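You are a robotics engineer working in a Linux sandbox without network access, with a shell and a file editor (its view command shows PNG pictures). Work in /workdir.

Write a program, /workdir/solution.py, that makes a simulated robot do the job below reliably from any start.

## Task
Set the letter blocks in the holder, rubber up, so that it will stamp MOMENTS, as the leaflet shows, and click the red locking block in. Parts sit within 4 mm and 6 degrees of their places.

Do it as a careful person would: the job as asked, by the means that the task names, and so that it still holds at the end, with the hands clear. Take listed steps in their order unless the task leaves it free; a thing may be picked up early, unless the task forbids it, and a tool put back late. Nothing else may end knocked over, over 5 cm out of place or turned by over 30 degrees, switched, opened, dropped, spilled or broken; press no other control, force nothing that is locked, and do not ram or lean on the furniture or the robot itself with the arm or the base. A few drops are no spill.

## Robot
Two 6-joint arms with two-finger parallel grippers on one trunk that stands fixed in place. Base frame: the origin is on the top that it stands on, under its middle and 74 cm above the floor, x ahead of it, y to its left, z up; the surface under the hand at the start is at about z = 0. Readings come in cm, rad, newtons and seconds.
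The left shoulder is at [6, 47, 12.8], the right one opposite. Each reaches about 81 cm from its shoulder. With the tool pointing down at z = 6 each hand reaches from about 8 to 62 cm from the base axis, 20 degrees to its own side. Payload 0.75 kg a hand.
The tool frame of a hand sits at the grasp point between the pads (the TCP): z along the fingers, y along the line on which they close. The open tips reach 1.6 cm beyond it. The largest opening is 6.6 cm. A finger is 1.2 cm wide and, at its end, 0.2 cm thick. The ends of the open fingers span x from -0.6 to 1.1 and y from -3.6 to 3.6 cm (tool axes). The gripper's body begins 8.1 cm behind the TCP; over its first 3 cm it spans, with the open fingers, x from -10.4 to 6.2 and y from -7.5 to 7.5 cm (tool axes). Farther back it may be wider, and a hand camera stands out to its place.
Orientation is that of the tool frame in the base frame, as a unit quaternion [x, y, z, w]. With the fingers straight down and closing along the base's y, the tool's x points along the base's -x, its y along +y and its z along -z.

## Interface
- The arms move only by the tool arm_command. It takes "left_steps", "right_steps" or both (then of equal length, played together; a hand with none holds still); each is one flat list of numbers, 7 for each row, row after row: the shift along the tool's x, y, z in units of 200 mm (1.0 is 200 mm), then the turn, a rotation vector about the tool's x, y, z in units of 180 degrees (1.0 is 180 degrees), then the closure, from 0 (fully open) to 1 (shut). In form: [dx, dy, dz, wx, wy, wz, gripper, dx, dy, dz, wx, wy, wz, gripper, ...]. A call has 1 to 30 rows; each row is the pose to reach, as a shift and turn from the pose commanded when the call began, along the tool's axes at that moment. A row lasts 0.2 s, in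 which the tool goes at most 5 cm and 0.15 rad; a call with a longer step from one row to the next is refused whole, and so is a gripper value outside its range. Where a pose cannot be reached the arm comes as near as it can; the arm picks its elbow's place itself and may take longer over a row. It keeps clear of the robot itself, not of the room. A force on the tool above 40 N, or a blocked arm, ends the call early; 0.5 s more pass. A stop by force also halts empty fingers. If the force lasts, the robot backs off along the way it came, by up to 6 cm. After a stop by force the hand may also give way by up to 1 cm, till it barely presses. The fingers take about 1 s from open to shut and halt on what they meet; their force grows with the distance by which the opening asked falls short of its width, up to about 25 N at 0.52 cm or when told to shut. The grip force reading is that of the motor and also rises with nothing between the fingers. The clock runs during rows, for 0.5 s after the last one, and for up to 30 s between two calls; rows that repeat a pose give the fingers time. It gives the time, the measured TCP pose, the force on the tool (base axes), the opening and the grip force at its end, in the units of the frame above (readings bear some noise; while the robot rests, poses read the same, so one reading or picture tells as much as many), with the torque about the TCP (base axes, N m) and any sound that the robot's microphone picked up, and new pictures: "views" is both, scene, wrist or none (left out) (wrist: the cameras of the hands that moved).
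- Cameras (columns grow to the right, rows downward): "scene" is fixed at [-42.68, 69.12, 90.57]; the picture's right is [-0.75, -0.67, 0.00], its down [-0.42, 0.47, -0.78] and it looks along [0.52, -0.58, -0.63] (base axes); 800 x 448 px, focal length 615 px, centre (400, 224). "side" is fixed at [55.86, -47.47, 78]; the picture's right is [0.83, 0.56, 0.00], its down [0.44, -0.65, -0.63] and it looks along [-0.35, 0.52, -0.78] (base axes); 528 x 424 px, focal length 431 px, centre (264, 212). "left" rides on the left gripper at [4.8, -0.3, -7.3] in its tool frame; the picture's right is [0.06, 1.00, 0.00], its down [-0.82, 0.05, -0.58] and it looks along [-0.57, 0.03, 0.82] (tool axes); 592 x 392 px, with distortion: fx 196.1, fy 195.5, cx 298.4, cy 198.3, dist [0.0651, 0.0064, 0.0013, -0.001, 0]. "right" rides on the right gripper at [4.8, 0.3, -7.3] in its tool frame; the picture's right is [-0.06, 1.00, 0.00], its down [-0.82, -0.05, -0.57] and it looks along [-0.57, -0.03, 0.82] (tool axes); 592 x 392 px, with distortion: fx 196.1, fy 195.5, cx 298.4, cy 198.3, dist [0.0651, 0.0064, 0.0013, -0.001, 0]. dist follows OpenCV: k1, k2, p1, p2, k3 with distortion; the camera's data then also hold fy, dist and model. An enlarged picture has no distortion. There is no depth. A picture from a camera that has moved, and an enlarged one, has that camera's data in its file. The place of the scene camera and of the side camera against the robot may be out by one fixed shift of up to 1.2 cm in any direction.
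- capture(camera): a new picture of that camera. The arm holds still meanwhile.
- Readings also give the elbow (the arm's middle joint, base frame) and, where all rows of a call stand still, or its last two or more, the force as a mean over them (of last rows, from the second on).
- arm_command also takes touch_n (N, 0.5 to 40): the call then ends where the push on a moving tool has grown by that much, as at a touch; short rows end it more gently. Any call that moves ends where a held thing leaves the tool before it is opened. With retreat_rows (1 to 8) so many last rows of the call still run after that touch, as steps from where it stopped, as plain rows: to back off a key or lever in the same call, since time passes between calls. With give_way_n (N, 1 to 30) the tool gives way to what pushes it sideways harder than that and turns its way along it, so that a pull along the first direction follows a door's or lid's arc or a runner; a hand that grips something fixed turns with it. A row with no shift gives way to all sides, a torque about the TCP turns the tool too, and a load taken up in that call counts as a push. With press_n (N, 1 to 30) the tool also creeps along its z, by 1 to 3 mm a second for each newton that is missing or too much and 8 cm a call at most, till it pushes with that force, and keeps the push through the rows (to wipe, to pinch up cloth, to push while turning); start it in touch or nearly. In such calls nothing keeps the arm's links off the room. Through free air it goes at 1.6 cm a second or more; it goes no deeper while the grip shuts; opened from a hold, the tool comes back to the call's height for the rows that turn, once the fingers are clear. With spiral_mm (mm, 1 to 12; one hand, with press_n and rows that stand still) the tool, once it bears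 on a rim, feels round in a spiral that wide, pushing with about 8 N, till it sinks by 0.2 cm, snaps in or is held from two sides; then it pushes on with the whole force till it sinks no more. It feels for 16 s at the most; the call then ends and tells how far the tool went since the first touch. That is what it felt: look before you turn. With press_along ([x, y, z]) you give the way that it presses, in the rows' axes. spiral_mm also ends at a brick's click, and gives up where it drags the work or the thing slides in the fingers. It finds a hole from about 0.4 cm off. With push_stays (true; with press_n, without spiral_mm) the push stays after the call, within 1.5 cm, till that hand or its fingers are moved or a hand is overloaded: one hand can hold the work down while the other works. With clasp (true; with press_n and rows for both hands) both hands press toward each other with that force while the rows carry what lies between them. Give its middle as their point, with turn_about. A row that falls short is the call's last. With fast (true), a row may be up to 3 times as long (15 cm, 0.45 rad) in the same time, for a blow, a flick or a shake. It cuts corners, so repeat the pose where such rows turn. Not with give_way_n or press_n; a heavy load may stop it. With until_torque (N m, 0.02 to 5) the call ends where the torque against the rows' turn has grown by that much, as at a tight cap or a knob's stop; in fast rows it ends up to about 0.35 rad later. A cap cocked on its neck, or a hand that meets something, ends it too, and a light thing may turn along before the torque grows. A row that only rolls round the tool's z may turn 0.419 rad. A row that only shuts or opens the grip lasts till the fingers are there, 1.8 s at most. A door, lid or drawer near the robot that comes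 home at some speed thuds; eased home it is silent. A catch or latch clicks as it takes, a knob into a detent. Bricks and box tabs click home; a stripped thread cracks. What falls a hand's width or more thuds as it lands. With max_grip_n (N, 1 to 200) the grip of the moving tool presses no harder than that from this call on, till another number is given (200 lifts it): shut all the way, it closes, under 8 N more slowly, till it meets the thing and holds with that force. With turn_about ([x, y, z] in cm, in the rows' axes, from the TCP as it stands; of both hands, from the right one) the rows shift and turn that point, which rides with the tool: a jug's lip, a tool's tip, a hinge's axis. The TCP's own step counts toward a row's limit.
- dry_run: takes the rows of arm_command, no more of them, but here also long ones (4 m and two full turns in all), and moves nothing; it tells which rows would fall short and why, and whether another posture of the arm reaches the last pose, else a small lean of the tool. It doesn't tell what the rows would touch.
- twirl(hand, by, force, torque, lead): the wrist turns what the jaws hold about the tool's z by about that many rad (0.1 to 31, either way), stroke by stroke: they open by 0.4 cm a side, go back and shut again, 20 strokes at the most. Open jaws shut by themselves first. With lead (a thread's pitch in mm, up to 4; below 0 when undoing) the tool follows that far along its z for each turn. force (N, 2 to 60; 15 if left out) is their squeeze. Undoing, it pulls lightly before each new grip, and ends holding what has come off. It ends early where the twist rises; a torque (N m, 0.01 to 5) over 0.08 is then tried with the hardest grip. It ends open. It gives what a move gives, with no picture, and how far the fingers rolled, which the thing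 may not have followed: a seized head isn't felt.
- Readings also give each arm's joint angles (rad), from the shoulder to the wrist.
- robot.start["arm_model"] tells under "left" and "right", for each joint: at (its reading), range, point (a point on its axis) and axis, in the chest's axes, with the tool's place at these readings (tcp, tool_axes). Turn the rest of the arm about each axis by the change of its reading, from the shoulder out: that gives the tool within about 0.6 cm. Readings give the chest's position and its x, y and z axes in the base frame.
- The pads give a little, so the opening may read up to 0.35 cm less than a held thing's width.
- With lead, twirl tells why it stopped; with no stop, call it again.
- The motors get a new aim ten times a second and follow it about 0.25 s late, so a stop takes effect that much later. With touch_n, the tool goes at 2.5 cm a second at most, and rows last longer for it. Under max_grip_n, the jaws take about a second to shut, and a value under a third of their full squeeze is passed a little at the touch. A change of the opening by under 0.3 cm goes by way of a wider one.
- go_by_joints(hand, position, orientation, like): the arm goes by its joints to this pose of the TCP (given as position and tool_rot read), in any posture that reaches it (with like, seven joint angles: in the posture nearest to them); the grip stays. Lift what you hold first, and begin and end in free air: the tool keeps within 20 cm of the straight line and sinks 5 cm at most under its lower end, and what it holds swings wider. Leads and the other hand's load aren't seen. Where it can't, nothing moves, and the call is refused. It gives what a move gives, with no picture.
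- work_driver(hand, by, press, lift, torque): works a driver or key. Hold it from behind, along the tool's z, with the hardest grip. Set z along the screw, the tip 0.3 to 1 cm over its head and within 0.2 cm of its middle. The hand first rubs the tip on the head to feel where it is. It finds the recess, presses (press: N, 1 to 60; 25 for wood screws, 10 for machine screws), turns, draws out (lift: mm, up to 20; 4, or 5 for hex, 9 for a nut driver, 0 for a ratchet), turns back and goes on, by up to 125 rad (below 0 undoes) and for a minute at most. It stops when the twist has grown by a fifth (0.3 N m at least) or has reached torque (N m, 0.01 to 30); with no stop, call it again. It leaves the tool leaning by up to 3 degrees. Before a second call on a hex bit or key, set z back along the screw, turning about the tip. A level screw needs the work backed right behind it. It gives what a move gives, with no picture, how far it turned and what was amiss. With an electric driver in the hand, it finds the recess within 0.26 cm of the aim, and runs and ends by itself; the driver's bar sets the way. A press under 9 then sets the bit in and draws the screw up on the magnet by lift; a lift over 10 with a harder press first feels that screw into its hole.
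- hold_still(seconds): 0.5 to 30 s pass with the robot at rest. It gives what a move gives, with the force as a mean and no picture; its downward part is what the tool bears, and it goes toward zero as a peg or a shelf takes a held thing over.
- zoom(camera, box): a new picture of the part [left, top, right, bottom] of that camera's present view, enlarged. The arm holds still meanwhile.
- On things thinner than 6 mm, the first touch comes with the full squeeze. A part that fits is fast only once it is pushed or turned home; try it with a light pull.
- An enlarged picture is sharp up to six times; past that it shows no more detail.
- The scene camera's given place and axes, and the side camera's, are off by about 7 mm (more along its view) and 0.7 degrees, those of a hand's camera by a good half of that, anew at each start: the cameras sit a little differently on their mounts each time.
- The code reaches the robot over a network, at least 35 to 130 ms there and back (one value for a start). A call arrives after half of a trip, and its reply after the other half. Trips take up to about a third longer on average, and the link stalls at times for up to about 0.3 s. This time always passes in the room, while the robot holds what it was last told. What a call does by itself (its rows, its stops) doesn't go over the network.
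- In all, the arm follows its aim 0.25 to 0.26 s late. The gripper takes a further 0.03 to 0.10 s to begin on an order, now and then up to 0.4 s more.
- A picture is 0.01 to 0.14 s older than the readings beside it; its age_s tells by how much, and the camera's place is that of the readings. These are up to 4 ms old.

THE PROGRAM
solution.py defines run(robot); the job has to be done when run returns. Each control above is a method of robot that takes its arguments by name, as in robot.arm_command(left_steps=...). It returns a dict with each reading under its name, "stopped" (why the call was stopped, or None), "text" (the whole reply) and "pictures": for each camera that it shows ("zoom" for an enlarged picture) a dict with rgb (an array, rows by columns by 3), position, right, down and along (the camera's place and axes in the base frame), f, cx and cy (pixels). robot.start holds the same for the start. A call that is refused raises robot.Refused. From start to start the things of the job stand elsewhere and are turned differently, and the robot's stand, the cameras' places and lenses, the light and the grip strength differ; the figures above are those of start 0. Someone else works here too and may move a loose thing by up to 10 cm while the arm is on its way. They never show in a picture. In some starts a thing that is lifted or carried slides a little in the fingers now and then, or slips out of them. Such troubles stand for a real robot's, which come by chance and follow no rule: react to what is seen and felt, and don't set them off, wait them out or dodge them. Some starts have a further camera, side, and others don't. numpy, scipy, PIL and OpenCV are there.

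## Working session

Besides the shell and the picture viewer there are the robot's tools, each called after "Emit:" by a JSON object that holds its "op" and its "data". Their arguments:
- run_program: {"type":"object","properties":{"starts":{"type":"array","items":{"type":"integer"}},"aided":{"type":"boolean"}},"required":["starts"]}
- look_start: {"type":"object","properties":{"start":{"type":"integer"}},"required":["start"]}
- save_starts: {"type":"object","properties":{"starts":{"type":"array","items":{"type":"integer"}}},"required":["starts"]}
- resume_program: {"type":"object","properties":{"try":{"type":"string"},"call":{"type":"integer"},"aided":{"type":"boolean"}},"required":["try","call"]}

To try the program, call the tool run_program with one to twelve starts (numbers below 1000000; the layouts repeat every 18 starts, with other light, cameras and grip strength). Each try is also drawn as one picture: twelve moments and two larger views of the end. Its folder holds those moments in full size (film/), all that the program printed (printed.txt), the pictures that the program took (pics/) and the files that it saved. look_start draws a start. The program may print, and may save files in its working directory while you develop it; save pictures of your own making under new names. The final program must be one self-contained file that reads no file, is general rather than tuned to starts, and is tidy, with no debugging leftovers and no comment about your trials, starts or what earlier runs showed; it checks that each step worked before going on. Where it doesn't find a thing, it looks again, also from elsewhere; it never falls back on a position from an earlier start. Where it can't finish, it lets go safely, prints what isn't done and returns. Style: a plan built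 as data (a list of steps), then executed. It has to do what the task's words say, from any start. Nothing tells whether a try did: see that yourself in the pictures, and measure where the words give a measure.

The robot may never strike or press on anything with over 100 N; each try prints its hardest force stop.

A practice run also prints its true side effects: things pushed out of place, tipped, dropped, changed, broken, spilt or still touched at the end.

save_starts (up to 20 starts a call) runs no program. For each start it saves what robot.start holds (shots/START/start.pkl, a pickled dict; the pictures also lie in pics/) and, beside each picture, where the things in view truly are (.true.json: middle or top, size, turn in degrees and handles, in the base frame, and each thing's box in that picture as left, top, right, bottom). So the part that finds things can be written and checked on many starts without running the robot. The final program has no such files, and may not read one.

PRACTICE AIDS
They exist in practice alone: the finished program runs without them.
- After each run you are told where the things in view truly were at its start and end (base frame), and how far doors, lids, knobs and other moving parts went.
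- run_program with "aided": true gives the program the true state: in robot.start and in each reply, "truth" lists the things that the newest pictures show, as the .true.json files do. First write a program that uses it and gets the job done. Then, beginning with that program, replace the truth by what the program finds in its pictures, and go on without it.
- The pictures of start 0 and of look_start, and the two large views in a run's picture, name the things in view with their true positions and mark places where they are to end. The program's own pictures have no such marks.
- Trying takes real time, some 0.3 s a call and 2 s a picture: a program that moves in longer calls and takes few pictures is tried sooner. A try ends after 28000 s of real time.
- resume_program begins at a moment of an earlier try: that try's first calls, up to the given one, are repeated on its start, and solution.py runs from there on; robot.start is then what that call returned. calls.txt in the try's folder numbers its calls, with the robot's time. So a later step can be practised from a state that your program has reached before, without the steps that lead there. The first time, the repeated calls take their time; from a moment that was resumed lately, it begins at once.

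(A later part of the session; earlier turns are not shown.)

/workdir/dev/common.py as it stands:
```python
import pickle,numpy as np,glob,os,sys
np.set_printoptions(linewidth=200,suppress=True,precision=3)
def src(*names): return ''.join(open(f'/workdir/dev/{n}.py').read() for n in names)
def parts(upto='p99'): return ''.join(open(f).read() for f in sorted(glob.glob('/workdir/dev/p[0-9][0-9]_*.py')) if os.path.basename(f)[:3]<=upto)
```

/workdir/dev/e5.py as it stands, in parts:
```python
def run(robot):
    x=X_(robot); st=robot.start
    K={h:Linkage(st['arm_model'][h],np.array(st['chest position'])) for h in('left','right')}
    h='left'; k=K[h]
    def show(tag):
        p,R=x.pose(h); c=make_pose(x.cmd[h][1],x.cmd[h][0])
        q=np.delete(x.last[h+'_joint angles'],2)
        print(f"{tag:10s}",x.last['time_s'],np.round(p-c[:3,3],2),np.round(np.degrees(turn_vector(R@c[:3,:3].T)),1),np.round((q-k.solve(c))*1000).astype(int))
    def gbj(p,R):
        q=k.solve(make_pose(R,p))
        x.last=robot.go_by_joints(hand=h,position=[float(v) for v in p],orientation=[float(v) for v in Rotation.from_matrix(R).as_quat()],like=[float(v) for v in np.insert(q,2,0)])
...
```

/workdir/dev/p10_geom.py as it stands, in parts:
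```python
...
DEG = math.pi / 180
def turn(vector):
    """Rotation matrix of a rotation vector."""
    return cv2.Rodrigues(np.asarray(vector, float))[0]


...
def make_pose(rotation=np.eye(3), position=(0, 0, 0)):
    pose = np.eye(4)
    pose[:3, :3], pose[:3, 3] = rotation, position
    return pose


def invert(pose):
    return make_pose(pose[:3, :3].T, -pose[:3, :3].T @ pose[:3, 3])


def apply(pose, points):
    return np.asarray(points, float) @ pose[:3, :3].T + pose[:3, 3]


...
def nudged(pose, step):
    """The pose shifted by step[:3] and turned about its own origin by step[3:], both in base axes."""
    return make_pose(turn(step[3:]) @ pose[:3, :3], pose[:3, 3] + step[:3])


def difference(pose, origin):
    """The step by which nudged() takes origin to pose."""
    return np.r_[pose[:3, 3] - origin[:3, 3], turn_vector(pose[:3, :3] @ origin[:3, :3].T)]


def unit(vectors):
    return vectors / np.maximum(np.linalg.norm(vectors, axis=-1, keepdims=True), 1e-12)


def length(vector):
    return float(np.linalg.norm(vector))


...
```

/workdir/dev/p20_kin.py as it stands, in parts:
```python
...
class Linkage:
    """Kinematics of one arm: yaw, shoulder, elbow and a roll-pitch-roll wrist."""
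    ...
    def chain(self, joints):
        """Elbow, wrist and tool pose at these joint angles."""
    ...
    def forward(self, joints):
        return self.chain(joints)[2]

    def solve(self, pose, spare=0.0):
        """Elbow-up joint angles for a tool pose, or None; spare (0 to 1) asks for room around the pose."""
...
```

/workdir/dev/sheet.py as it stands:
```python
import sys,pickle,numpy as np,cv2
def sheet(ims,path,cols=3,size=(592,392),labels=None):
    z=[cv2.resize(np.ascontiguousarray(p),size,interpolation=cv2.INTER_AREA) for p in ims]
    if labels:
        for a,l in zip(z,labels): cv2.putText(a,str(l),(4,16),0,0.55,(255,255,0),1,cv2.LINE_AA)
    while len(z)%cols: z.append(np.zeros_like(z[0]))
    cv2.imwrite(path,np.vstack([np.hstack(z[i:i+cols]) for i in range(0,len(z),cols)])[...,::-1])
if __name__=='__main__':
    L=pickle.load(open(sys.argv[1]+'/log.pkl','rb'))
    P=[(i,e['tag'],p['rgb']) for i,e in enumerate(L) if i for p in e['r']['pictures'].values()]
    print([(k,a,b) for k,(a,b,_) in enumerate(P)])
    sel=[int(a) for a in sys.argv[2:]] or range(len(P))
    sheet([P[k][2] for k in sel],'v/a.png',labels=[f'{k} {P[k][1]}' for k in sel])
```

View /workdir/v/a.png

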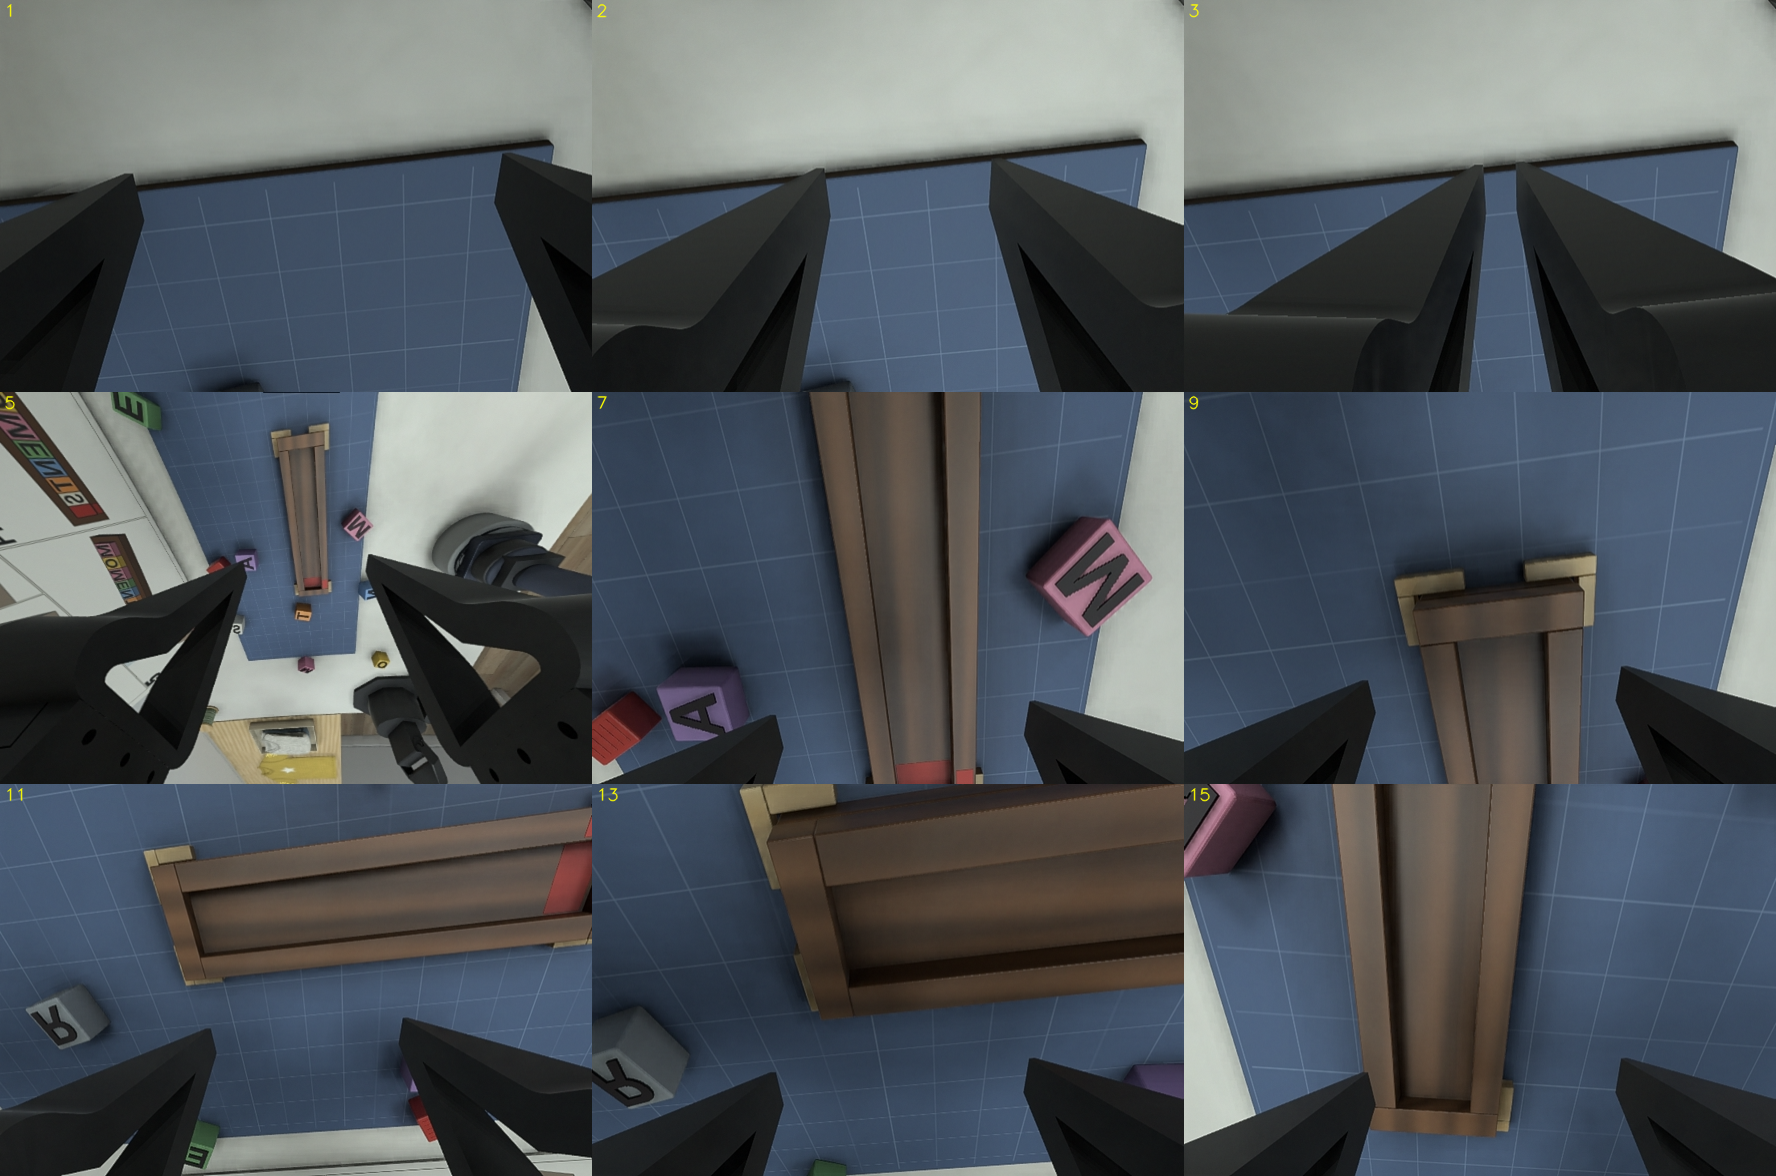

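```bash
cd /workdir; cat > dev/p30_picture.py <<'EOF'

# ---------------------------------------------------------------- pictures and edge fitting

class Picture:
    """A picture with its lens and the pose of its camera."""

    def __init__(self, data, balance=(1, 1, 1)):
        self.rgb = data["rgb"].astype(np.float32) * np.float32(balance)
        self.height, self.width = self.rgb.shape[:2]
        axes = np.column_stack([data["right"], data["down"], data["along"]])
        self.pose = self.given = make_pose(Rotation.from_matrix(axes).as_matrix(), data["position"])
        self.focal = np.array([data["f"], data.get("fy", data["f"])])
        self.centre = np.array([data["cx"], data["cy"]]) - 0.5
        self.lens = np.array(data["dist"], float) if data.get("dist") is not None else np.zeros(5)
        self.screens = []

    @property
    def eye(self):
        return self.pose[:3, 3]

    def project(self, points):
        local = (points - self.eye) @ self.pose[:3, :3]
        plane = np.clip(local[..., :2] / np.maximum(local[..., 2:], 1e-3), -4, 4)
        if self.lens.any():
            k1, k2, p1, p2, _ = self.lens
            x, y = plane[..., 0], plane[..., 1]
            r2 = x * x + y * y
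            gain = 1 + k1 * r2 + k2 * r2 * r2
            plane = np.stack([x * gain + 2 * p1 * x * y + p2 * (r2 + 2 * x * x),
                              y * gain + p1 * (r2 + 2 * y * y) + 2 * p2 * x * y], axis=-1)
        return plane * self.focal + self.centre

    def sees(self, points, border=3):
        """Which points lie in the frame and behind none of the screens (fingers, blocks)."""
        pixels = self.project(points)
        seen = ((points - self.eye) @ self.pose[:3, 2] > 1) & (pixels > border).all(axis=-1)
        seen &= (pixels[..., 0] < self.width - 1 - border) & (pixels[..., 1] < self.height - 1 - border)
        for screen in self.screens:
            seen &= ~screen(self.eye, points)
        return seen

    def sample(self, pixels, image=None):
        flat = np.float32(pixels).reshape(-1, 2)
        padded = np.resize(flat, (-(-max(len(flat), 1) // 512), 512, 2))
        values = cv2.remap(self.rgb if image is None else image, padded, None, cv2.INTER_LINEAR,
                           borderMode=cv2.BORDER_REPLICATE)
        return values.reshape(-1, 3)[:len(flat)].reshape(pixels.shape[:-1] + (3,))

    def scale(self, point):
        """Pixels to the cm at a point."""
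        return self.focal[0] / max((point - self.eye) @ self.pose[:3, 2], 1.0)


@dataclass
class Edges:
    """Points on the edges of a model, with each edge's direction, its outer side and what lies on its inner side."""
    points: np.ndarray
    along: np.ndarray
    outward: np.ndarray
    inside: np.ndarray

    @staticmethod
    def line(start, end, outward, inside, spacing):
        start, end = np.asarray(start, float), np.asarray(end, float)
        count = max(2, round(length(end - start) / spacing))
        points = start + np.outer((np.arange(count) + 0.5) / count, end - start)
        return Edges(points, np.tile(unit(end - start), (count, 1)), np.tile(np.asarray(outward, float), (count, 1)),
                     np.full(count, inside, dtype=object))

    @staticmethod
    def join(parts):
        return Edges(*(np.concatenate([getattr(part, name) for part in parts])
                       for name in ("points", "along", "outward", "inside")))

    def where(self, keep):
        return Edges(self.points[keep], self.along[keep], self.outward[keep], self.inside[keep])


@dataclass
class Fit:
    pose: np.ndarray
    support: float = 0.0
    count: int = 0
    information: np.ndarray = field(default_factory=lambda: np.zeros((6, 6)))


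def edge_candidates(picture, pixels, normals, inside, reach):
    """The best few edges across each point: their offsets in pixels, and how well each suits the model."""
    step = max(0.7, reach / 28)
    offsets = np.arange(-math.ceil(reach / step) - 4, math.ceil(reach / step) + 5) * step
    line = pixels[:, None] + offsets[:, None] * normals[:, None]
    beside = normals[:, None, ::-1] * (-1.3, 1.3)
    colours = (picture.sample(line - beside) + picture.sample(line) + picture.sample(line + beside)) / 3
    smooth = (colours[:, :-2] + 2 * colours[:, 1:-1] + colours[:, 2:]) / 4
    change = (smooth[:, 2:] - smooth[:, :-2]) / (smooth.mean(axis=(1, 2))[:, None, None] + 30)
    strength = np.linalg.norm(change, axis=2) + np.linalg.norm(change - change.mean(axis=2, keepdims=True), axis=2)
    left, middle, right = strength[:, :-2], strength[:, 1:-1], strength[:, 2:]
    weight = np.where((middle >= left) & (middle > right), middle ** 2 / (middle ** 2 + 0.09 ** 2), 0)
    for name in set(inside):
        rows = inside == name
        weight[rows] *= edge_likeness(name, smooth[rows, :-4], smooth[rows, 4:])
    place = offsets[3:-3] + step * 0.5 * (left - right) / np.minimum(left - 2 * middle + right, -1e-6)
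    best = np.argsort(-weight, axis=1)[:, :4]
    return np.take_along_axis(place, best, 1), np.take_along_axis(weight, best, 1)


def fit_edges(picture, model, pose, spread, rounds=3):
    """Fit a model's pose to a picture. spread is the first guess's standard deviation (6 values) or covariance."""
    covariance = np.diag(np.square(spread)) if np.ndim(spread) == 1 else spread
    prior, guess, result = np.linalg.inv(covariance), pose, Fit(pose)
    for attempt in range(rounds):
        edges = model(apply(invert(pose), picture.eye), picture.scale(pose[:3, 3]))
        edges = edges.where(picture.sees(apply(pose, edges.points)))
        if len(edges.points) < 12:
            return Fit(guess)
        points = apply(pose, edges.points)
        pixels = picture.project(points)
        lens = np.stack([picture.project(points + 0.01 * axis) - pixels for axis in np.eye(3)], axis=2) / 0.01
        normals = unit(np.einsum("nij,nj->ni", lens, edges.along @ pose[:3, :3].T))[:, ::-1] * (-1, 1)
        slope = np.einsum("ni,nij->nj", normals, lens)
        facing = np.where(np.sum(slope * (edges.outward @ pose[:3, :3].T), axis=1) < 0, -1, 1)[:, None]
        normals, slope = normals * facing, slope * facing
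        jacobian = np.hstack([slope, np.cross(points - pose[:3, 3], slope)])
        doubt = np.sqrt(np.einsum("ni,ij,nj->n", jacobian, covariance, jacobian).mean())
        offsets, weights = edge_candidates(picture, pixels, normals, edges.inside, min(2.5 * doubt + 4, 90))
        drawn, step, share = difference(pose, guess), np.zeros(6), min(1.0, 30 / len(points))
        width = max(0.35 * doubt, 1.0)
        if doubt > 3:
            trials = np.random.default_rng(0).multivariate_normal(np.zeros(6), covariance, 1500)
            some = slice(None, None, len(points) // 120 + 1)
            gaps = (np.float32(offsets[some]) - np.float32(trials @ jacobian[some].T)[:, :, None]) / np.float32(width)
            merit = (np.float32(weights[some]) / (1 + gaps ** 2)).max(axis=2).mean(axis=1)
            step = trials[np.argmax(merit - 0.002 * np.einsum("ni,ij,nj->n", trials + drawn, prior, trials + drawn))]
        for width in np.geomspace(width, 0.7, 14):
            gaps = offsets - (jacobian @ step)[:, None]
            pull = weights * np.exp(-0.5 * (gaps / (1.5 * width)) ** 2)
            pull /= pull.sum(axis=1, keepdims=True) + 0.15
            information = share * (jacobian.T * pull.sum(axis=1)) @ jacobian / width ** 2
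            step = step + np.linalg.solve(information + prior, share * jacobian.T @ (pull * gaps).sum(axis=1) / width ** 2
                                          - prior @ (drawn + step))
        gaps = offsets - (jacobian @ step)[:, None]
        pose = nudged(pose, step)
        result = Fit(pose, float((weights * np.exp(-0.5 * (gaps / 1.2) ** 2)).max(axis=1).mean()), len(points), information)
        covariance = np.linalg.inv(np.linalg.inv(covariance) * 6 + information / 30)
    return result

EOF
cat > dev/p25_colour.py <<'EOF'

# ---------------------------------------------------------------- colours

# Tint of each lit surface under white light: log(red / green), log(blue / green).
TINTS = {"M": (0.42, 0.20), "O": (0.10, -0.64), "E": (-0.43, -0.40), "N": (-0.36, 0.31), "T": (0.35, -0.41),
         "A": (0.21, 0.43), "red": (1.05, -0.03), "holder": (0.32, -0.20), "board": (-0.24, 0.29)}


def tint(rgb):
    logs = np.log(rgb + 8)
    return logs[..., ::2] - logs[..., 1:2]


def likeness(name, rgb):
    """How much each colour looks like the named surface, from 0 to 1, whatever the shade."""
    shade = tint(rgb)
    if name not in TINTS:
        return np.exp(-np.sum(shade ** 2, axis=-1) / 0.16 ** 2) * np.clip((rgb.max(axis=-1) - 40) / 25, 0, 1)
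    wanted = np.array(TINTS[name], np.float32)
    depth = shade @ wanted / (wanted @ wanted)
    aside = np.linalg.norm(shade - depth[..., None] * wanted, axis=-1)
    return np.exp(-(aside / (0.05 + 0.2 * length(wanted) * np.clip(depth, 0, 2))) ** 2) * np.clip((depth - 0.25) / 0.25, 0, 1)


def edge_likeness(name, inner, outer):
    """How well the colours on the two sides of an edge suit what the model has on its inner side."""
    if name == "any":
        return np.ones(inner.shape[:-1])
    if name == "dark":
        return np.clip((outer.max(axis=-1) - inner.max(axis=-1)) / 8, 0, 1)
    return 0.15 + 0.85 * likeness(name, inner) * (1 - 0.4 * likeness(name, outer))

EOF
cat > dev/t_geom.py <<'EOF'
from common import *
exec(parts('p39'))
from sheet import sheet
from scipy.optimize import least_squares
def fingerscreen(pic,gap=6.6):
    # rough mask in camera plane coords
    def f(eye,pts):
        l=(pts-eye)@pic.pose[:3,:3]; x=l[...,0]/l[...,2]; y=l[...,1]/l[...,2]
        return (y>-0.30+0.25*(np.abs(x)-0.25)*(np.abs(x)<0.8))&(np.abs(x)>0.22+0.3*(y+0.15))
    return f
def world_model(dims):
    L,W,top,Li,Wi,floor=dims
    def m(eye,scale):
        E=[]
        for (a,b,z,s) in ((L/2,W/2,top,1),(Li/2,Wi/2,top,-1)):
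            for k in(-1,1):
                vis=(eye[1]*k-b)*s>0
                E.append(Edges.line((-a+.3,k*b,z),(a-.3,k*b,z),(0,k*s,0),'any' if vis or s<0 else 'holder',0.4))
                vis=(eye[0]*k-a)*s>0
                E.append(Edges.line((k*a,-b+.3,z),(k*a,b-.3,z),(k*s,0,0),'any',0.3))
        return Edges.join(E)
    return m
def board_model(eye,scale):
    E=[]
    for k in(-1,1):
        E.append(Edges.line((-31,4.5+k*13.5,.6),(31,4.5+k*13.5,.6),(0,k,0),'board',1))
        E.append(Edges.line((k*32,4.5-13,.6),(k*32,4.5+13,.6),(k,0,0),'board',1))
    return Edges.join(E)
DIMS=[22.8,5.5,2.9,20.4,3.1,1.8]
def draw(pic,model,pose,im,col):
    e=model(apply(invert(pose),pic.eye),pic.scale(pose[:3,3])); P=apply(pose,e.points)
    for u in pic.project(P[pic.sees(P)]): cv2.circle(im,tuple(np.round(u*16).astype(int)),14,col,-1,cv2.LINE_AA,4)
if __name__=='__main__':
    ims=[];lab=[];out=[]
    for run,hp in (('006_start3',(25.5,-6)),('006_start10',(30.5,-6))):
        L=pickle.load(open(f'/workdir/runs/{run}/log.pkl','rb'))
        H=make_pose(turn(-90*DEG*Z),(*hp,0))
        for i,e in enumerate(L):
            if e['tag'] not in('survey','holder','board'): continue
            for c,p in e['r']['pictures'].items():
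                pic=Picture(p); pic.screens=[fingerscreen(pic)]
                both=lambda a,b: Edges.join([world_model(DIMS)(a,b),board_model(a,b)])
                tool=pic.eye+pic.pose[:3,2]*9
                A=np.eye(6); r=H[:3,3]-tool; A[:3,3:]=-np.cross(np.eye(3),-r).T*-1
                A[:3,3:]=np.array([np.cross(ax,r) for ax in np.eye(3)]).T
                if c!='zoom': f=fit_edges(pic,both,H,A@np.diag([.6,.6,.6,.05,.05,.05])**2@A.T,4)
                else: f=fit_edges(pic,both,f.pose,A@np.diag([.1,.1,.1,.01,.01,.01])**2@A.T,3)
                true=H@invert(f.pose)@pic.pose; d=difference(true,pic.pose)
                print(run,i,e['hand'],c,round(f.support,2),f.count,d[:3].round(2),np.degrees(d[3:]).round(1))
                im=p['rgb'].copy(); draw(pic,both,f.pose,im,(255,255,0)); ims.append(im); lab.append(i)
                out.append(dict(run=run,i=i,hand=e['hand'],cam=c,p=p,true=true,H=H,read=e['read'],support=f.support))
    pickle.dump(out,open('/workdir/dev/geom.pkl','wb'))
    sheet(ims[:20],'/workdir/v/a.png',cols=4,size=(444,294),labels=lab)
EOF
cd dev; time python3 t_geom.py
```

```text
006_start3 15 right right 0.64 382 [0.19 0.48 0.81] [-1.6  0.3 -3.2]
006_start3 17 right right 0.71 337 [ 0.22 -0.83  0.8 ] [-1.3 -0.1 -3.2]
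006_start3 19 right right 0.76 239 [ 0.33 -0.92  0.88] [-1.3  0.1 -3.1]
006_start3 20 right zoom 0.7 157 [ 0.32 -0.92  0.91] [-1.3  0.1 -3.1]
006_start3 22 right right 0.65 311 [0.3  0.27 1.09] [-1.9 -0.1 -2.8]
006_start3 23 right zoom 0.51 97 [0.28 0.29 0.96] [-1.6 -0.  -2.9]
006_start3 26 right right 0.79 266 [-0.37 -0.12  0.74] [-1.6  0.5 -3.1]
006_start3 27 right zoom 0.76 238 [-0.34 -0.18  0.8 ] [-1.3  0.7 -3.1]
006_start3 29 right right 0.84 185 [-0.45 -0.13  0.57] [-0.7  0.3 -3.5]
006_start3 30 right zoom 0.77 128 [-0.45 -0.1   0.55] [-0.7  0.3 -3.6]
006_start3 32 right right 0.79 158 [0.1  0.37 0.67] [-0.9  0.5 -3.1]
006_start3 33 right zoom 0.76 118 [0.12 0.35 0.69] [-0.8  0.6 -3.1]
006_start3 37 right right 0.67 179 [0.29 0.63 1.13] [-1.2 -1.3 -2.8]
006_start3 39 right right 0.7 302 [0.15 0.26 0.43] [-1.3  2.  -2.3]
006_start3 41 right right 0.68 76 [0.92 0.94 1.62] [-1.8 -0.9 -2.4]
006_start3 43 right right 0.64 345 [-1.38 -0.59  1.4 ] [-0.9 -3.7 -2.4]
006_start3 47 right right 0.87 65 [-0.54 -0.29  0.67] [-0.5  0.7 -2.8]
006_start3 50 right right 0.63 313 [ 0.36 -0.11  0.94] [-1.6  0.3 -3. ]
006_start3 69 left left 0.71 369 [-0.6  -0.63  0.  ] [ 0.  -3.1  0.2]
006_start3 71 left left 0.69 315 [-0.87  0.39 -0.21] [-0.9 -3.2 -0.9]
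006_start3 72 left zoom 0.75 88 [-0.83  0.35 -0.17] [-0.7 -2.9 -0.8]
006_start3 75 left left 0.65 260 [-0.21  0.75  0.08] [-3.2 -1.8  0.3]
006_start3 76 left zoom 0.57 243 [-0.14  0.81  0.13] [-3.4 -1.6  0.3]
006_start3 78 left left 0.81 203 [-0.64 -0.31 -0.05] [-0.8 -3.  -1.2]
006_start3 79 left zoom 0.75 143 [-0.64 -0.31 -0.05] [-0.8 -2.9 -1.2]
006_start3 81 left left 0.67 143 [-0.19  0.43 -0.02] [-1.1 -2.9 -0.3]
006_start3 82 left zoom 0.7 96 [-0.12  0.41 -0.03] [-0.9 -2.6 -0.5]
006_start3 86 left left 0.78 169 [-0.79 -0.84 -0.11] [-0.3 -3.2 -1.1]
006_start3 88 left left 0.75 312 [-0.63 -0.78 -0.09] [ 0.3 -2.4 -1.3]
006_start3 90 left left 0.68 62 [-0.34 -0.36  0.35] [-0.5 -3.  -0.6]
006_start3 92 left left 0.78 338 [-0.36 -0.63  0.03] [ 0.7 -2.6 -1.2]
006_start3 96 left left 0.8 67 [-0.36 -0.88 -0.29] [-0.3 -3.4 -1.3]
006_start3 99 left left 0.78 314 [-0.89 -0.87 -0.14] [-0.5 -3.1 -0.5]
006_start10 15 right right 0.63 382 [0.81 1.04 0.83] [-3.6 -1.   5.2]
006_start10 17 right right 0.73 334 [ 0.6  -0.13  0.61] [-2.4 -2.1  4.8]
006_start10 19 right right 0.75 240 [ 0.67 -0.13  0.68] [-2.3 -2.   5.7]
006_start10 20 right zoom 0.79 156 [ 0.67 -0.13  0.71] [-2.2 -2.   5.8]
006_start10 22 right right 0.73 312 [0.86 0.02 0.65] [-2.5 -1.4  6.8]
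006_start10 23 right zoom 0.75 90 [ 0.86 -0.02  0.66] [-2.3 -1.4  6.7]
006_start10 26 right right 0.81 274 [-0.25 -0.26  0.21] [-2.9 -2.1  6. ]
006_start10 27 right zoom 0.8 237 [-0.21 -0.29  0.26] [-2.7 -1.9  6.1]
006_start10 29 right right 0.8 193 [-0.13 -0.1   0.4 ] [-4. -2.  6.]
006_start10 30 right zoom 0.76 138 [-0.12 -0.09  0.37] [-4.1 -2.   6. ]
006_start10 32 right right 0.8 152 [-0.6   0.56  0.17] [-3.  -1.7  6.3]
006_start10 33 right zoom 0.81 105 [-0.57  0.55  0.15] [-2.9 -1.6  6.3]
006_start10 37 right right 0.74 175 [0.8  0.29 0.99] [-2.5  0.   5.8]
006_start10 39 right right 0.73 320 [ 0.66 -0.13  0.17] [-2.4 -2.3  7.3]
006_start10 41 right right 0.83 78 [0.67 0.77 0.7 ] [-2.7 -1.2  6.4]
006_start10 43 right right 0.54 337 [-0.19  0.92  0.47] [-0.3 -2.3  3.9]
006_start10 47 right right 0.51 63 [-0.25 -0.56 -0.04] [-3.2 -1.4  7.1]
006_start10 50 right right 0.74 315 [0.81 0.04 0.66] [-2.5 -1.7  6.4]
006_start10 69 left left 0.84 389 [0.19 0.08 0.29] [1.2 0.5 2.6]
006_start10 71 left left 0.85 313 [ 0.32 -0.01  0.32] [1.2 0.5 2.4]
006_start10 72 left zoom 0.8 92 [ 0.39 -0.02  0.32] [1.3 0.8 2.3]
006_start10 75 left left 0.87 251 [ 0.46 -0.01  0.24] [1.5 0.2 2.7]
006_start10 76 left zoom 0.84 226 [ 0.49 -0.    0.26] [1.4 0.3 2.7]
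006_start10 78 left left 0.88 174 [0.49 0.03 0.34] [ 0.3 -0.   2.9]
006_start10 79 left zoom 0.87 113 [0.49 0.04 0.32] [ 0.3 -0.   2.8]
006_start10 81 left left 0.79 147 [0.37 0.26 0.14] [1.3 0.1 2.6]
006_start10 82 left zoom 0.75 104 [0.35 0.22 0.15] [1.3 0.  2.3]
006_start10 86 left left 0.89 150 [ 0.37 -0.18  0.32] [ 1.4 -0.6  2.5]
006_start10 88 left left 0.82 307 [ 0.29 -0.    0.21] [1.  2.1 1.3]
006_start10 90 left left 0.77 65 [0.32 0.2  0.23] [1.4 0.7 2.3]
006_start10 92 left left 0.84 341 [0.33 0.   0.17] [1.3 1.1 2.3]
006_start10 96 left left 0.83 47 [0.45 0.28 0.17] [0.8 0.3 2.3]
006_start10 99 left left 0.85 313 [0.29 0.02 0.35] [1.3 0.4 2.5]
real	0m7.287s
user	0m11.458s
sys	0m0.970s
```

View /workdir/v/a.png

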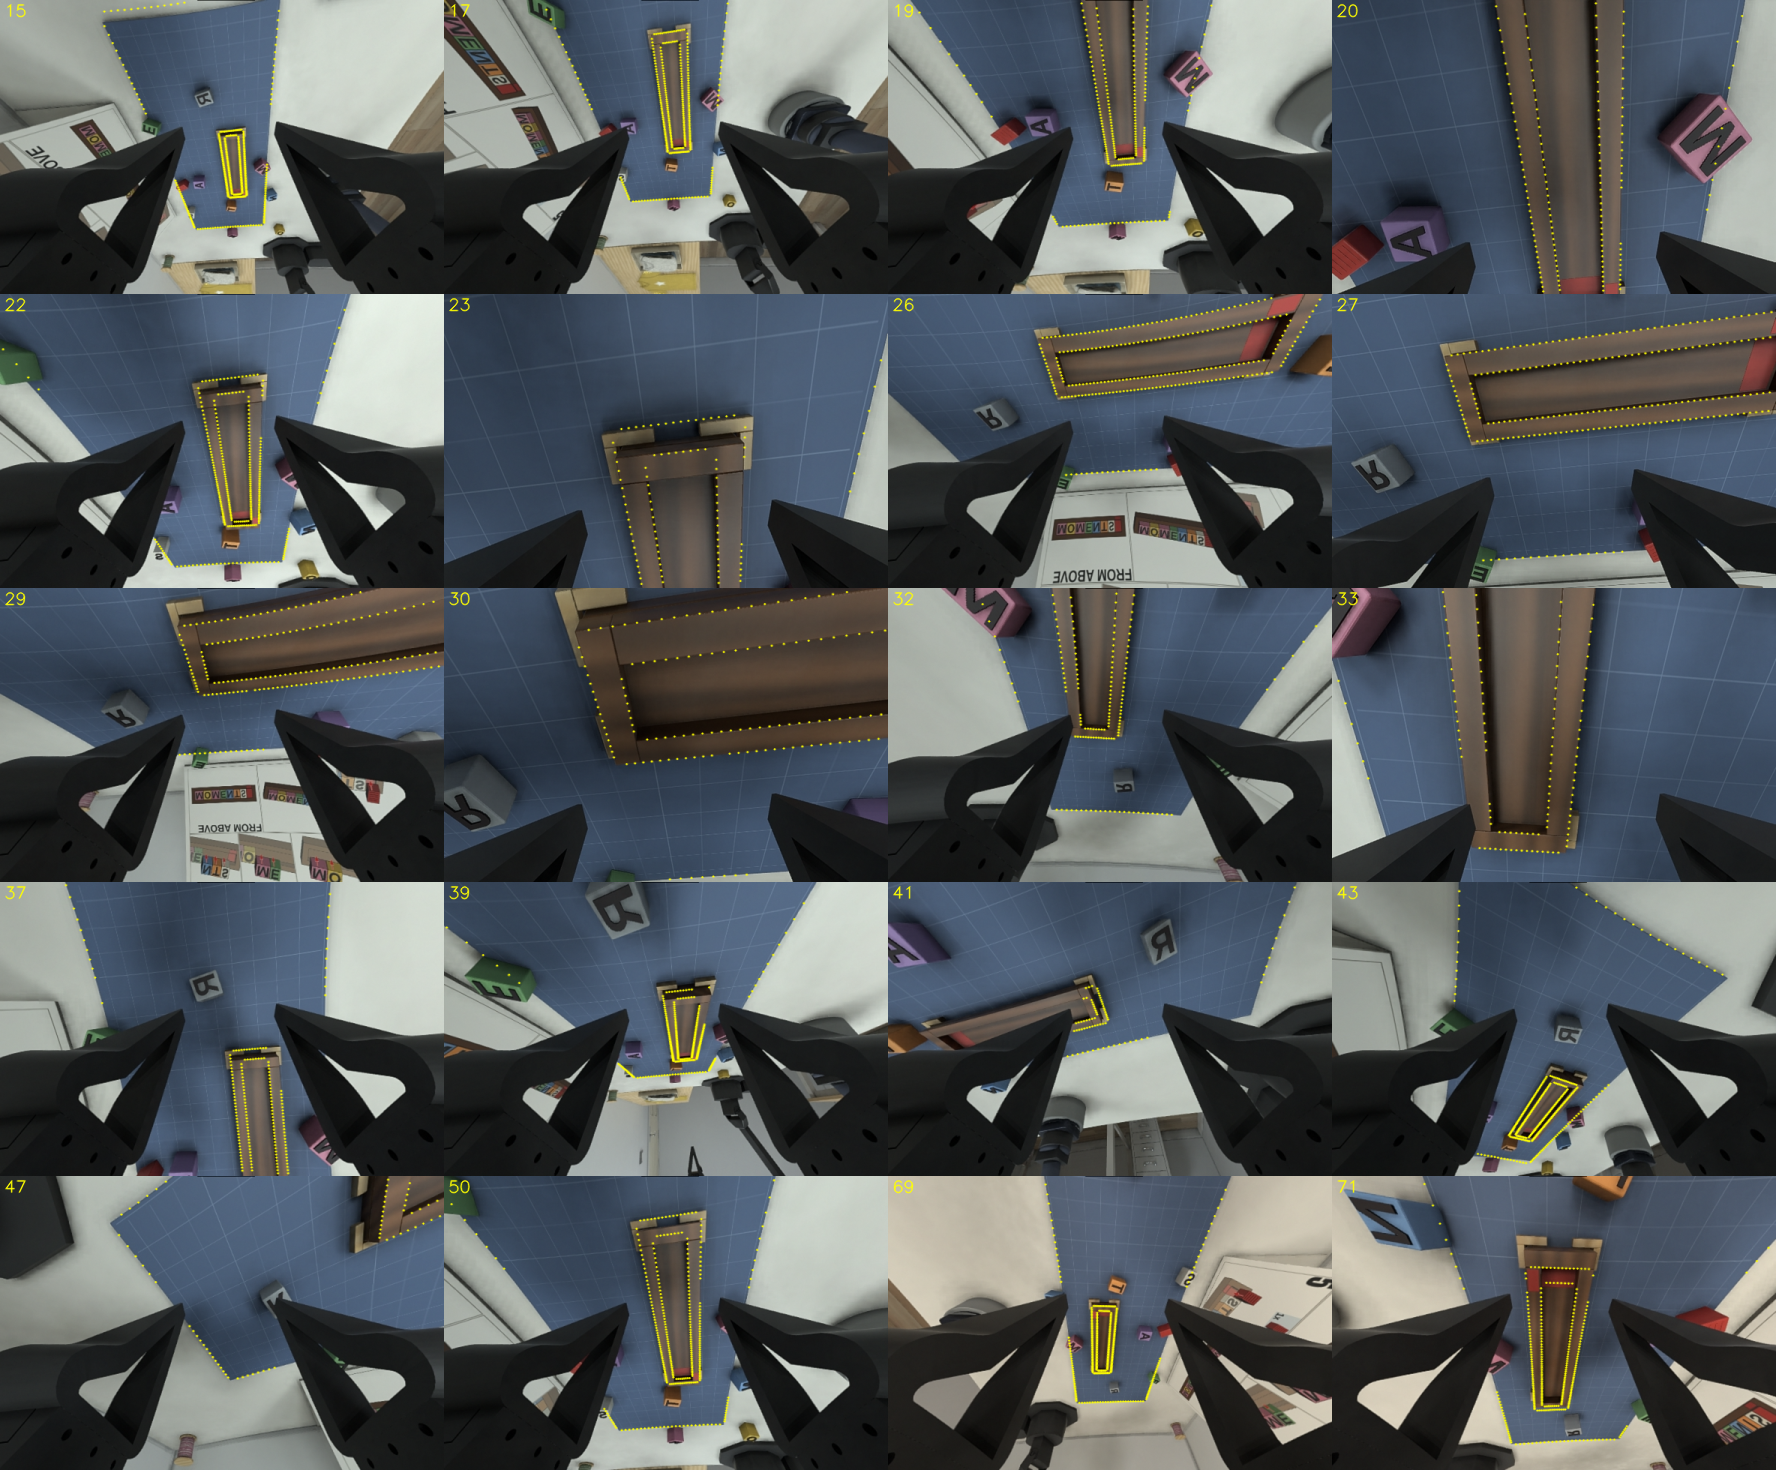

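```bash
cd /workdir/dev; python3 - <<'EOF'
s=open('p30_picture.py').read()
i=s.index('def fit_edges')
s=s[:i]+'''def edge_slopes(picture, model, pose):
    """A model's visible edge points: pixels, outward normals, what is inside, and how the pose moves them."""
    edges = model(apply(invert(pose), picture.eye), picture.scale(pose[:3, 3]))
    edges = edges.where(picture.sees(apply(pose, edges.points)))
    hops = np.linalg.norm(np.diff(picture.project(apply(pose, edges.points)), axis=0), axis=1)
    edges = edges.where(np.flatnonzero(np.diff(np.r_[-3, 0, np.cumsum(hops)] // 2.5)[:len(edges.points)]))
    points = apply(pose, edges.points)
    pixels = picture.project(points)
    lens = np.stack([picture.project(points + 0.01 * axis) - pixels for axis in np.eye(3)], axis=2) / 0.01
    normals = unit(np.einsum("nij,nj->ni", lens, edges.along @ pose[:3, :3].T))[:, ::-1] * (-1, 1)
    slope = np.einsum("ni,nij->nj", normals, lens)
    facing = np.where(np.sum(slope * (edges.outward @ pose[:3, :3].T), axis=1) < 0, -1, 1)[:, None]
    slope = slope * facing
    return pixels, normals * facing, edges.inside, np.hstack([slope, np.cross(points - pose[:3, 3], slope)])


def fit_edges(picture, model, pose, spread):
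    """Fit a model's pose to a picture. spread is the first guess's standard deviation (6 values) or covariance."""
    covariance = np.diag(np.square(spread)) if np.ndim(spread) == 1 else spread
    root, prior = np.linalg.cholesky(covariance), np.linalg.inv(covariance)
    guess, information = pose, None
    for stage in ("search", "scan", "polish"):
        pixels, normals, inside, jacobian = edge_slopes(picture, model, pose)
        if len(pixels) < 12:
            return Fit(guess)
        doubt = math.sqrt(np.mean(np.sum((jacobian @ root) ** 2, axis=1)))
        offsets, weights = edge_candidates(picture, pixels, normals, inside, 5 if stage == "polish" else min(2.5 * doubt + 4, 90))
        drawn, share = difference(pose, guess), min(1.0, 30 / len(pixels))
        if stage == "search":
            width = max(0.3 * doubt, 1.5)
            trials = np.random.default_rng(0).normal(size=(1500 if doubt > 3 else 50, 6)) @ root.T
        else:
            width = 1.5
            weakest = root @ np.linalg.eigh(root.T @ information @ root)[1]
            ways = np.vstack([weakest[:, :2].T, pose[:3, :3].T @ np.eye(3, 6) * np.sqrt(np.diag(covariance)[:3].max())])
            trials = np.linspace(-3, 3, 121 if stage == "scan" else 0)[:, None, None] * ways
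        trials = np.vstack([np.zeros(6), trials.reshape(-1, 6)])
        some = slice(None, None, len(pixels) // 150 + 1 if stage == "search" else 1)
        gaps = (np.float32(offsets[some]) - np.float32(trials @ jacobian[some].T)[:, :, None]) / np.float32(width)
        merit = (np.float32(weights[some]) / (1 + gaps ** 2)).max(axis=2).mean(axis=1)
        step = trials[np.argmax(merit - 0.002 * np.einsum("ni,ij,nj->n", trials + drawn, prior, trials + drawn))]
        for width in np.geomspace(width, 0.7, 14):
            gaps = offsets - (jacobian @ step)[:, None]
            pull = weights * np.exp(-0.5 * (gaps / (1.5 * width)) ** 2)
            pull *= share / width ** 2 / (pull.sum(axis=1, keepdims=True) + 0.15)
            information = (jacobian.T * pull.sum(axis=1)) @ jacobian
            step = step + np.linalg.solve(information + prior, jacobian.T @ (pull * gaps).sum(axis=1) - prior @ (drawn + step))
        pose = nudged(pose, step)
    gaps = offsets - (jacobian @ step)[:, None]
    return Fit(pose, float((weights * np.exp(-0.5 * (gaps / 1.2) ** 2)).max(axis=1).mean()), len(pixels), information)

'''
open('p30_picture.py','w').write(s)
EOF
cat > p40_holder.py <<'EOF'

# ---------------------------------------------------------------- the holder and its board

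# The holder's frame lies on the table under its middle: x runs to the end of the first letter, y to the leaflet.
HOLDER = np.array([11.4, 2.75])
CHANNEL = np.array([10.2, 1.55])
RIM, FLOOR, BOARD_TOP = 2.9, 1.8, 0.6
BOARD_MIDDLE, BOARD = np.array([0.0, 4.5]), np.array([32.0, 13.5])


def rectangle_sides(middle, half, trim):
    """For each side of a level rectangle: its two ends, less trim, and its outward normal."""
    for axis, sign in itertools.product((0, 1), (-1, 1)):
        normal, along = sign * np.eye(3)[axis], np.eye(3)[1 - axis] * (half[1 - axis] - trim[1 - axis])
        centre = np.r_[middle, 0] + normal * half[axis]
        yield centre - along, centre + along, normal


def holder_edges(eye, scale):
    lines = []
    for start, end, normal in rectangle_sides((0, 0), HOLDER, (0.3, 0.3)):
        spacing = 0.15 if normal[0] else 0.3
        facing = (eye - start) @ normal
        if facing > 0.8:
            lines.append(Edges.line(start + RIM * Z, end + RIM * Z, Z, "dark", spacing))
        elif facing < 0:
            lines.append(Edges.line(start + RIM * Z, end + RIM * Z, normal, "holder", spacing))
    for start, end, normal in rectangle_sides((0, 0), CHANNEL, (0.2, 0.2)):
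        spacing = 0.15 if normal[0] else 0.3
        if (start - eye) @ normal > 0.6:
            lines.append(Edges.line(start + RIM * Z, end + RIM * Z, normal, "dark", spacing))
            if normal[0]:
                lines.append(Edges.line(start + FLOOR * Z, end + FLOOR * Z, -normal, "dark", spacing))
        else:
            lines.append(Edges.line(start + RIM * Z, end + RIM * Z, -normal, "any", spacing))
    return Edges.join(lines)


def board_edges(eye, scale):
    return Edges.join([Edges.line(start + BOARD_TOP * Z, end + BOARD_TOP * Z, normal, "board", 0.6)
                       for start, end, normal in rectangle_sides(BOARD_MIDDLE, BOARD, (0.5, 0.5))])


def bench_edges(eye, scale):
    return Edges.join([holder_edges(eye, scale), board_edges(eye, scale)])

EOF
python3 - <<'EOF'
s=open('t_geom.py').read()
s=s.replace("parts('p39')","parts('p49')").replace("both=lambda a,b: Edges.join([world_model(DIMS)(a,b),board_model(a,b)])","both=bench_edges").replace("@A.T,4)","@A.T)").replace("@A.T,3)","@A.T)").replace("print(run,i,e['hand']","0 and print(run,i,e['hand']")
open('t_geom.py','w').write(s)
EOF
cat > t_err.py <<'EOF'
from common import *
exec(parts('p49'))
from scipy.optimize import least_squares
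O=pickle.load(open('geom.pkl','rb'))
for run in ('006_start3','006_start10'):
    st=pickle.load(open(f'/workdir/runs/{run}/log.pkl','rb'))[0]['r']
    for h in('right','left'):
        k=Linkage(st['arm_model'][h],np.array(st['chest position']))
        mount=invert(make_pose(Rotation.from_quat(st[h+'_tool_rot']).as_matrix(),st[h+'_position']))@Picture(st['pictures'][h]).pose
        S=[o for o in O if o['run']==run and o['hand']==h and o['cam']!='zoom' and o['support']>0.45]
        Q=[k.solve(Picture(o['p']).pose@invert(mount)) for o in S]
        def res(v,mode,show=False):
            r=[]
            for o,q in zip(S,Q):
                el,wr,T=k.chain(q); dq=v[:6].copy()
                if mode>=1:
                    rad=np.hypot(*(wr-k.shoulder)[:2]); re=np.hypot(*(wr-el)[:2])
                    dq[1]+=v[12]*(rad-45)/45; dq[2]+=v[13]*(re-28)/28
                    g=np.cross(T[:3,2],-Z); fa=unit(wr-el); ax5=unit(np.cross(fa,T[:3,2]))
                    dq[3]+=v[14]*(g@fa)*k.sign; dq[4]+=v[15]*(g@ax5)
                C=k.forward(q+dq)@nudged(mount,v[6:12])
                d=difference(o['true'],C)
                if show: print('    ',o['i'],round(o['support'],2),d[:3].round(2),np.degrees(d[3:]).round(1))
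                r+=list(d/np.array([.1,.1,.1,.004,.004,.004]))
            return np.r_[r,v[:6]/.05,v[6:9]/.4,v[9:12]/.008,v[12:]/.05]
        for mode in (0,1):
            f=least_squares(res,np.zeros(16),args=(mode,),loss='soft_l1')
            print(run,h,mode,round(f.cost,1),'dq',np.degrees(f.x[:6]).round(1),'mount',f.x[6:9].round(2),np.degrees(f.x[9:12]).round(1),np.degrees(f.x[12:]).round(1))
        res(f.x,1,True)
EOF
python3 t_geom.py; python3 t_err.py
```

```text
006_start3 right 0 40.8 dq [-0.3  0.2 -0.7 -0.4  1.6  2.8] mount [ 0.62 -0.33 -0.47] [0.2 0.2 0.1] [0. 0. 0. 0.]
006_start3 right 1 40.2 dq [-0.3  0.1 -0.7 -0.4  1.6  2.8] mount [ 0.63 -0.32 -0.49] [0.2 0.2 0.1] [-0.4  0.2  0.   0.1]
     15 0.74 [ 0.04  0.03 -0.09] [ 0.1 -0.2 -0. ]
     17 0.69 [-0.01  0.05 -0.03] [ 0.  -0.2 -0. ]
     19 0.75 [-0.03 -0.05  0.01] [ 0. -0. -0.]
     22 0.76 [ 0.03 -0.12  0.01] [ 0.   0.1 -0. ]
     26 0.75 [-0.01  0.09 -0.02] [-0.2 -0.1 -0.1]
     29 0.66 [-0.02  1.47  0.09] [-0.1  0.3 -0. ]
     32 0.79 [ 0.03 -0.03  0.07] [-0.   0.1 -0.1]
     37 0.72 [ 0.09 -0.03  0.04] [-0.   0.1  0.2]
     39 0.7 [-0.04  1.15  0.06] [-0.5  0.1 -0.2]
     41 0.8 [ 0.02 -0.03  0.02] [-0.   0.   0.1]
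     43 0.8 [ 0.05  0.04 -0.03] [-0.   0.1  0. ]
     47 0.87 [-0.1  -0.32 -0.04] [ 0.6 -0.2  0.1]
     50 0.75 [-0.   -0.02  0.02] [-0.  0.  0.]
006_start3 left 0 36.3 dq [ 1.7  0.5 -0.8 -2.8 -1.1  1.7] mount [ 0.06 -0.44  0.11] [-0.  -0.2 -0. ] [0. 0. 0. 0.]
006_start3 left 1 35.4 dq [ 1.7  0.4 -0.8 -2.9 -1.   1.7] mount [ 0.05 -0.44  0.16] [-0.  -0.3 -0. ] [ 0.2 -1.4  0.6 -0.3]
     69 0.65 [-0.05 -0.   -0.05] [0.1 0.1 0.1]
     71 0.66 [-0.01  1.54 -0.07] [-0.6 -0.1  0. ]
     75 0.82 [ 0.04 -0.02 -0.04] [ 0.2 -0.1  0.1]
     78 0.81 [-0.01 -0.13  0.06] [ 0.3 -0.1  0.1]
     81 0.72 [-0.02 -0.13  0.04] [-0.   0.1  0.1]
     86 0.77 [ 0.14 -0.12  0.03] [ 0.1  0.4 -0.1]
     88 0.72 [-0.05 -0.08  0.01] [ 0.  -0.  -0.1]
     90 0.67 [0.05 0.08 0.12] [-0.5 -0.   0.2]
     92 0.69 [-0.06 -0.02 -0.07] [ 0.2  0.2 -0.1]
     96 0.77 [-0.35  0.19 -0.04] [-0.6 -0.2 -0.1]
     99 0.75 [ 0.11 -0.11  0.02] [ 0.1  0.  -0. ]
006_start10 right 0 33.9 dq [ 1.   0.9 -1.5 -3.2  1.7 -4.4] mount [ 0.3  -0.1  -0.26] [-0.1 -0.2 -0. ] [0. 0. 0. 0.]
006_start10 right 1 30.8 dq [ 1.   0.8 -1.6 -3.2  1.8 -4.4] mount [ 0.3  -0.1  -0.18] [-0.1 -0.2 -0. ] [-0.2 -0.9  0.9  1.4]
     15 0.63 [-0.09  0.06 -0.11] [-0.2 -0.2 -0.1]
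     17 0.68 [ 0.1   0.02 -0.01] [-0.  -0.1 -0.1]
     19 0.72 [ 0.1  -0.04  0.08] [ 0.   0.1 -0.1]
     22 0.74 [-0.01 -0.01  0.05] [-0.  0.  0.]
     26 0.81 [-0.02  0.11 -0.01] [-0.2 -0.1 -0. ]
     29 0.73 [0.   0.1  0.13] [-0.   0.1  0.2]
     32 0.78 [0.01 0.13 0.06] [-0.2  0.1 -0. ]
     37 0.71 [ 0.3  -0.07 -0.56] [ 0.2  1.9 -0.2]
     39 0.69 [-0.13  0.06 -0.03] [ 0.  -0.1 -0.2]
     41 0.81 [ 0.05 -0.05  0.09] [ 0.2  0.  -0. ]
     43 0.7 [-0.03  0.13 -0.01] [-0.3  0.1  0.1]
     47 0.77 [-0.22 -0.08 -0.08] [ 0.1 -0.2  0.2]
     50 0.72 [0.03 0.02 0.04] [-0.  0.  0.]
006_start10 left 0 16.3 dq [-0.3  0.7 -1.2 -0.4  1.8  2.1] mount [-0.12  0.16 -0.18] [ 0.2 -0.  -0.1] [0. 0. 0. 0.]
006_start10 left 1 15.0 dq [-0.3  0.7 -1.2 -0.4  1.8  2.1] mount [-0.12  0.16 -0.16] [ 0.2 -0.  -0.1] [-0.3 -1.1 -0.   0.2]
     69 0.82 [-0.03  0.1  -0.13] [-0.  -0.1  0.1]
     71 0.84 [-0.   -0.    0.01] [-0.   0.1 -0.1]
     75 0.84 [ 0.02 -0.25  0.01] [ 0.4 -0.   0.1]
     78 0.8 [ 0.   -0.04  0.1 ] [0.  0.1 0.1]
     81 0.76 [-0.03 -0.09  0.03] [0.1 0.  0.1]
     86 0.89 [ 0.13 -0.09 -0.  ] [ 0.3  0.1 -0.2]
     88 0.82 [ 0.03  0.   -0.01] [-0.   0.2 -0.1]
     90 0.76 [-0.01  0.21  0.08] [-0.4 -0.1  0.2]
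     92 0.8 [ 0.09 -0.06 -0.09] [ 0.   0.2 -0.1]
     96 0.84 [-0.01  0.16 -0.07] [-0.3 -0.2 -0.1]
     99 0.83 [-0.03 -0.02  0.01] [ 0.  0. -0.]
```

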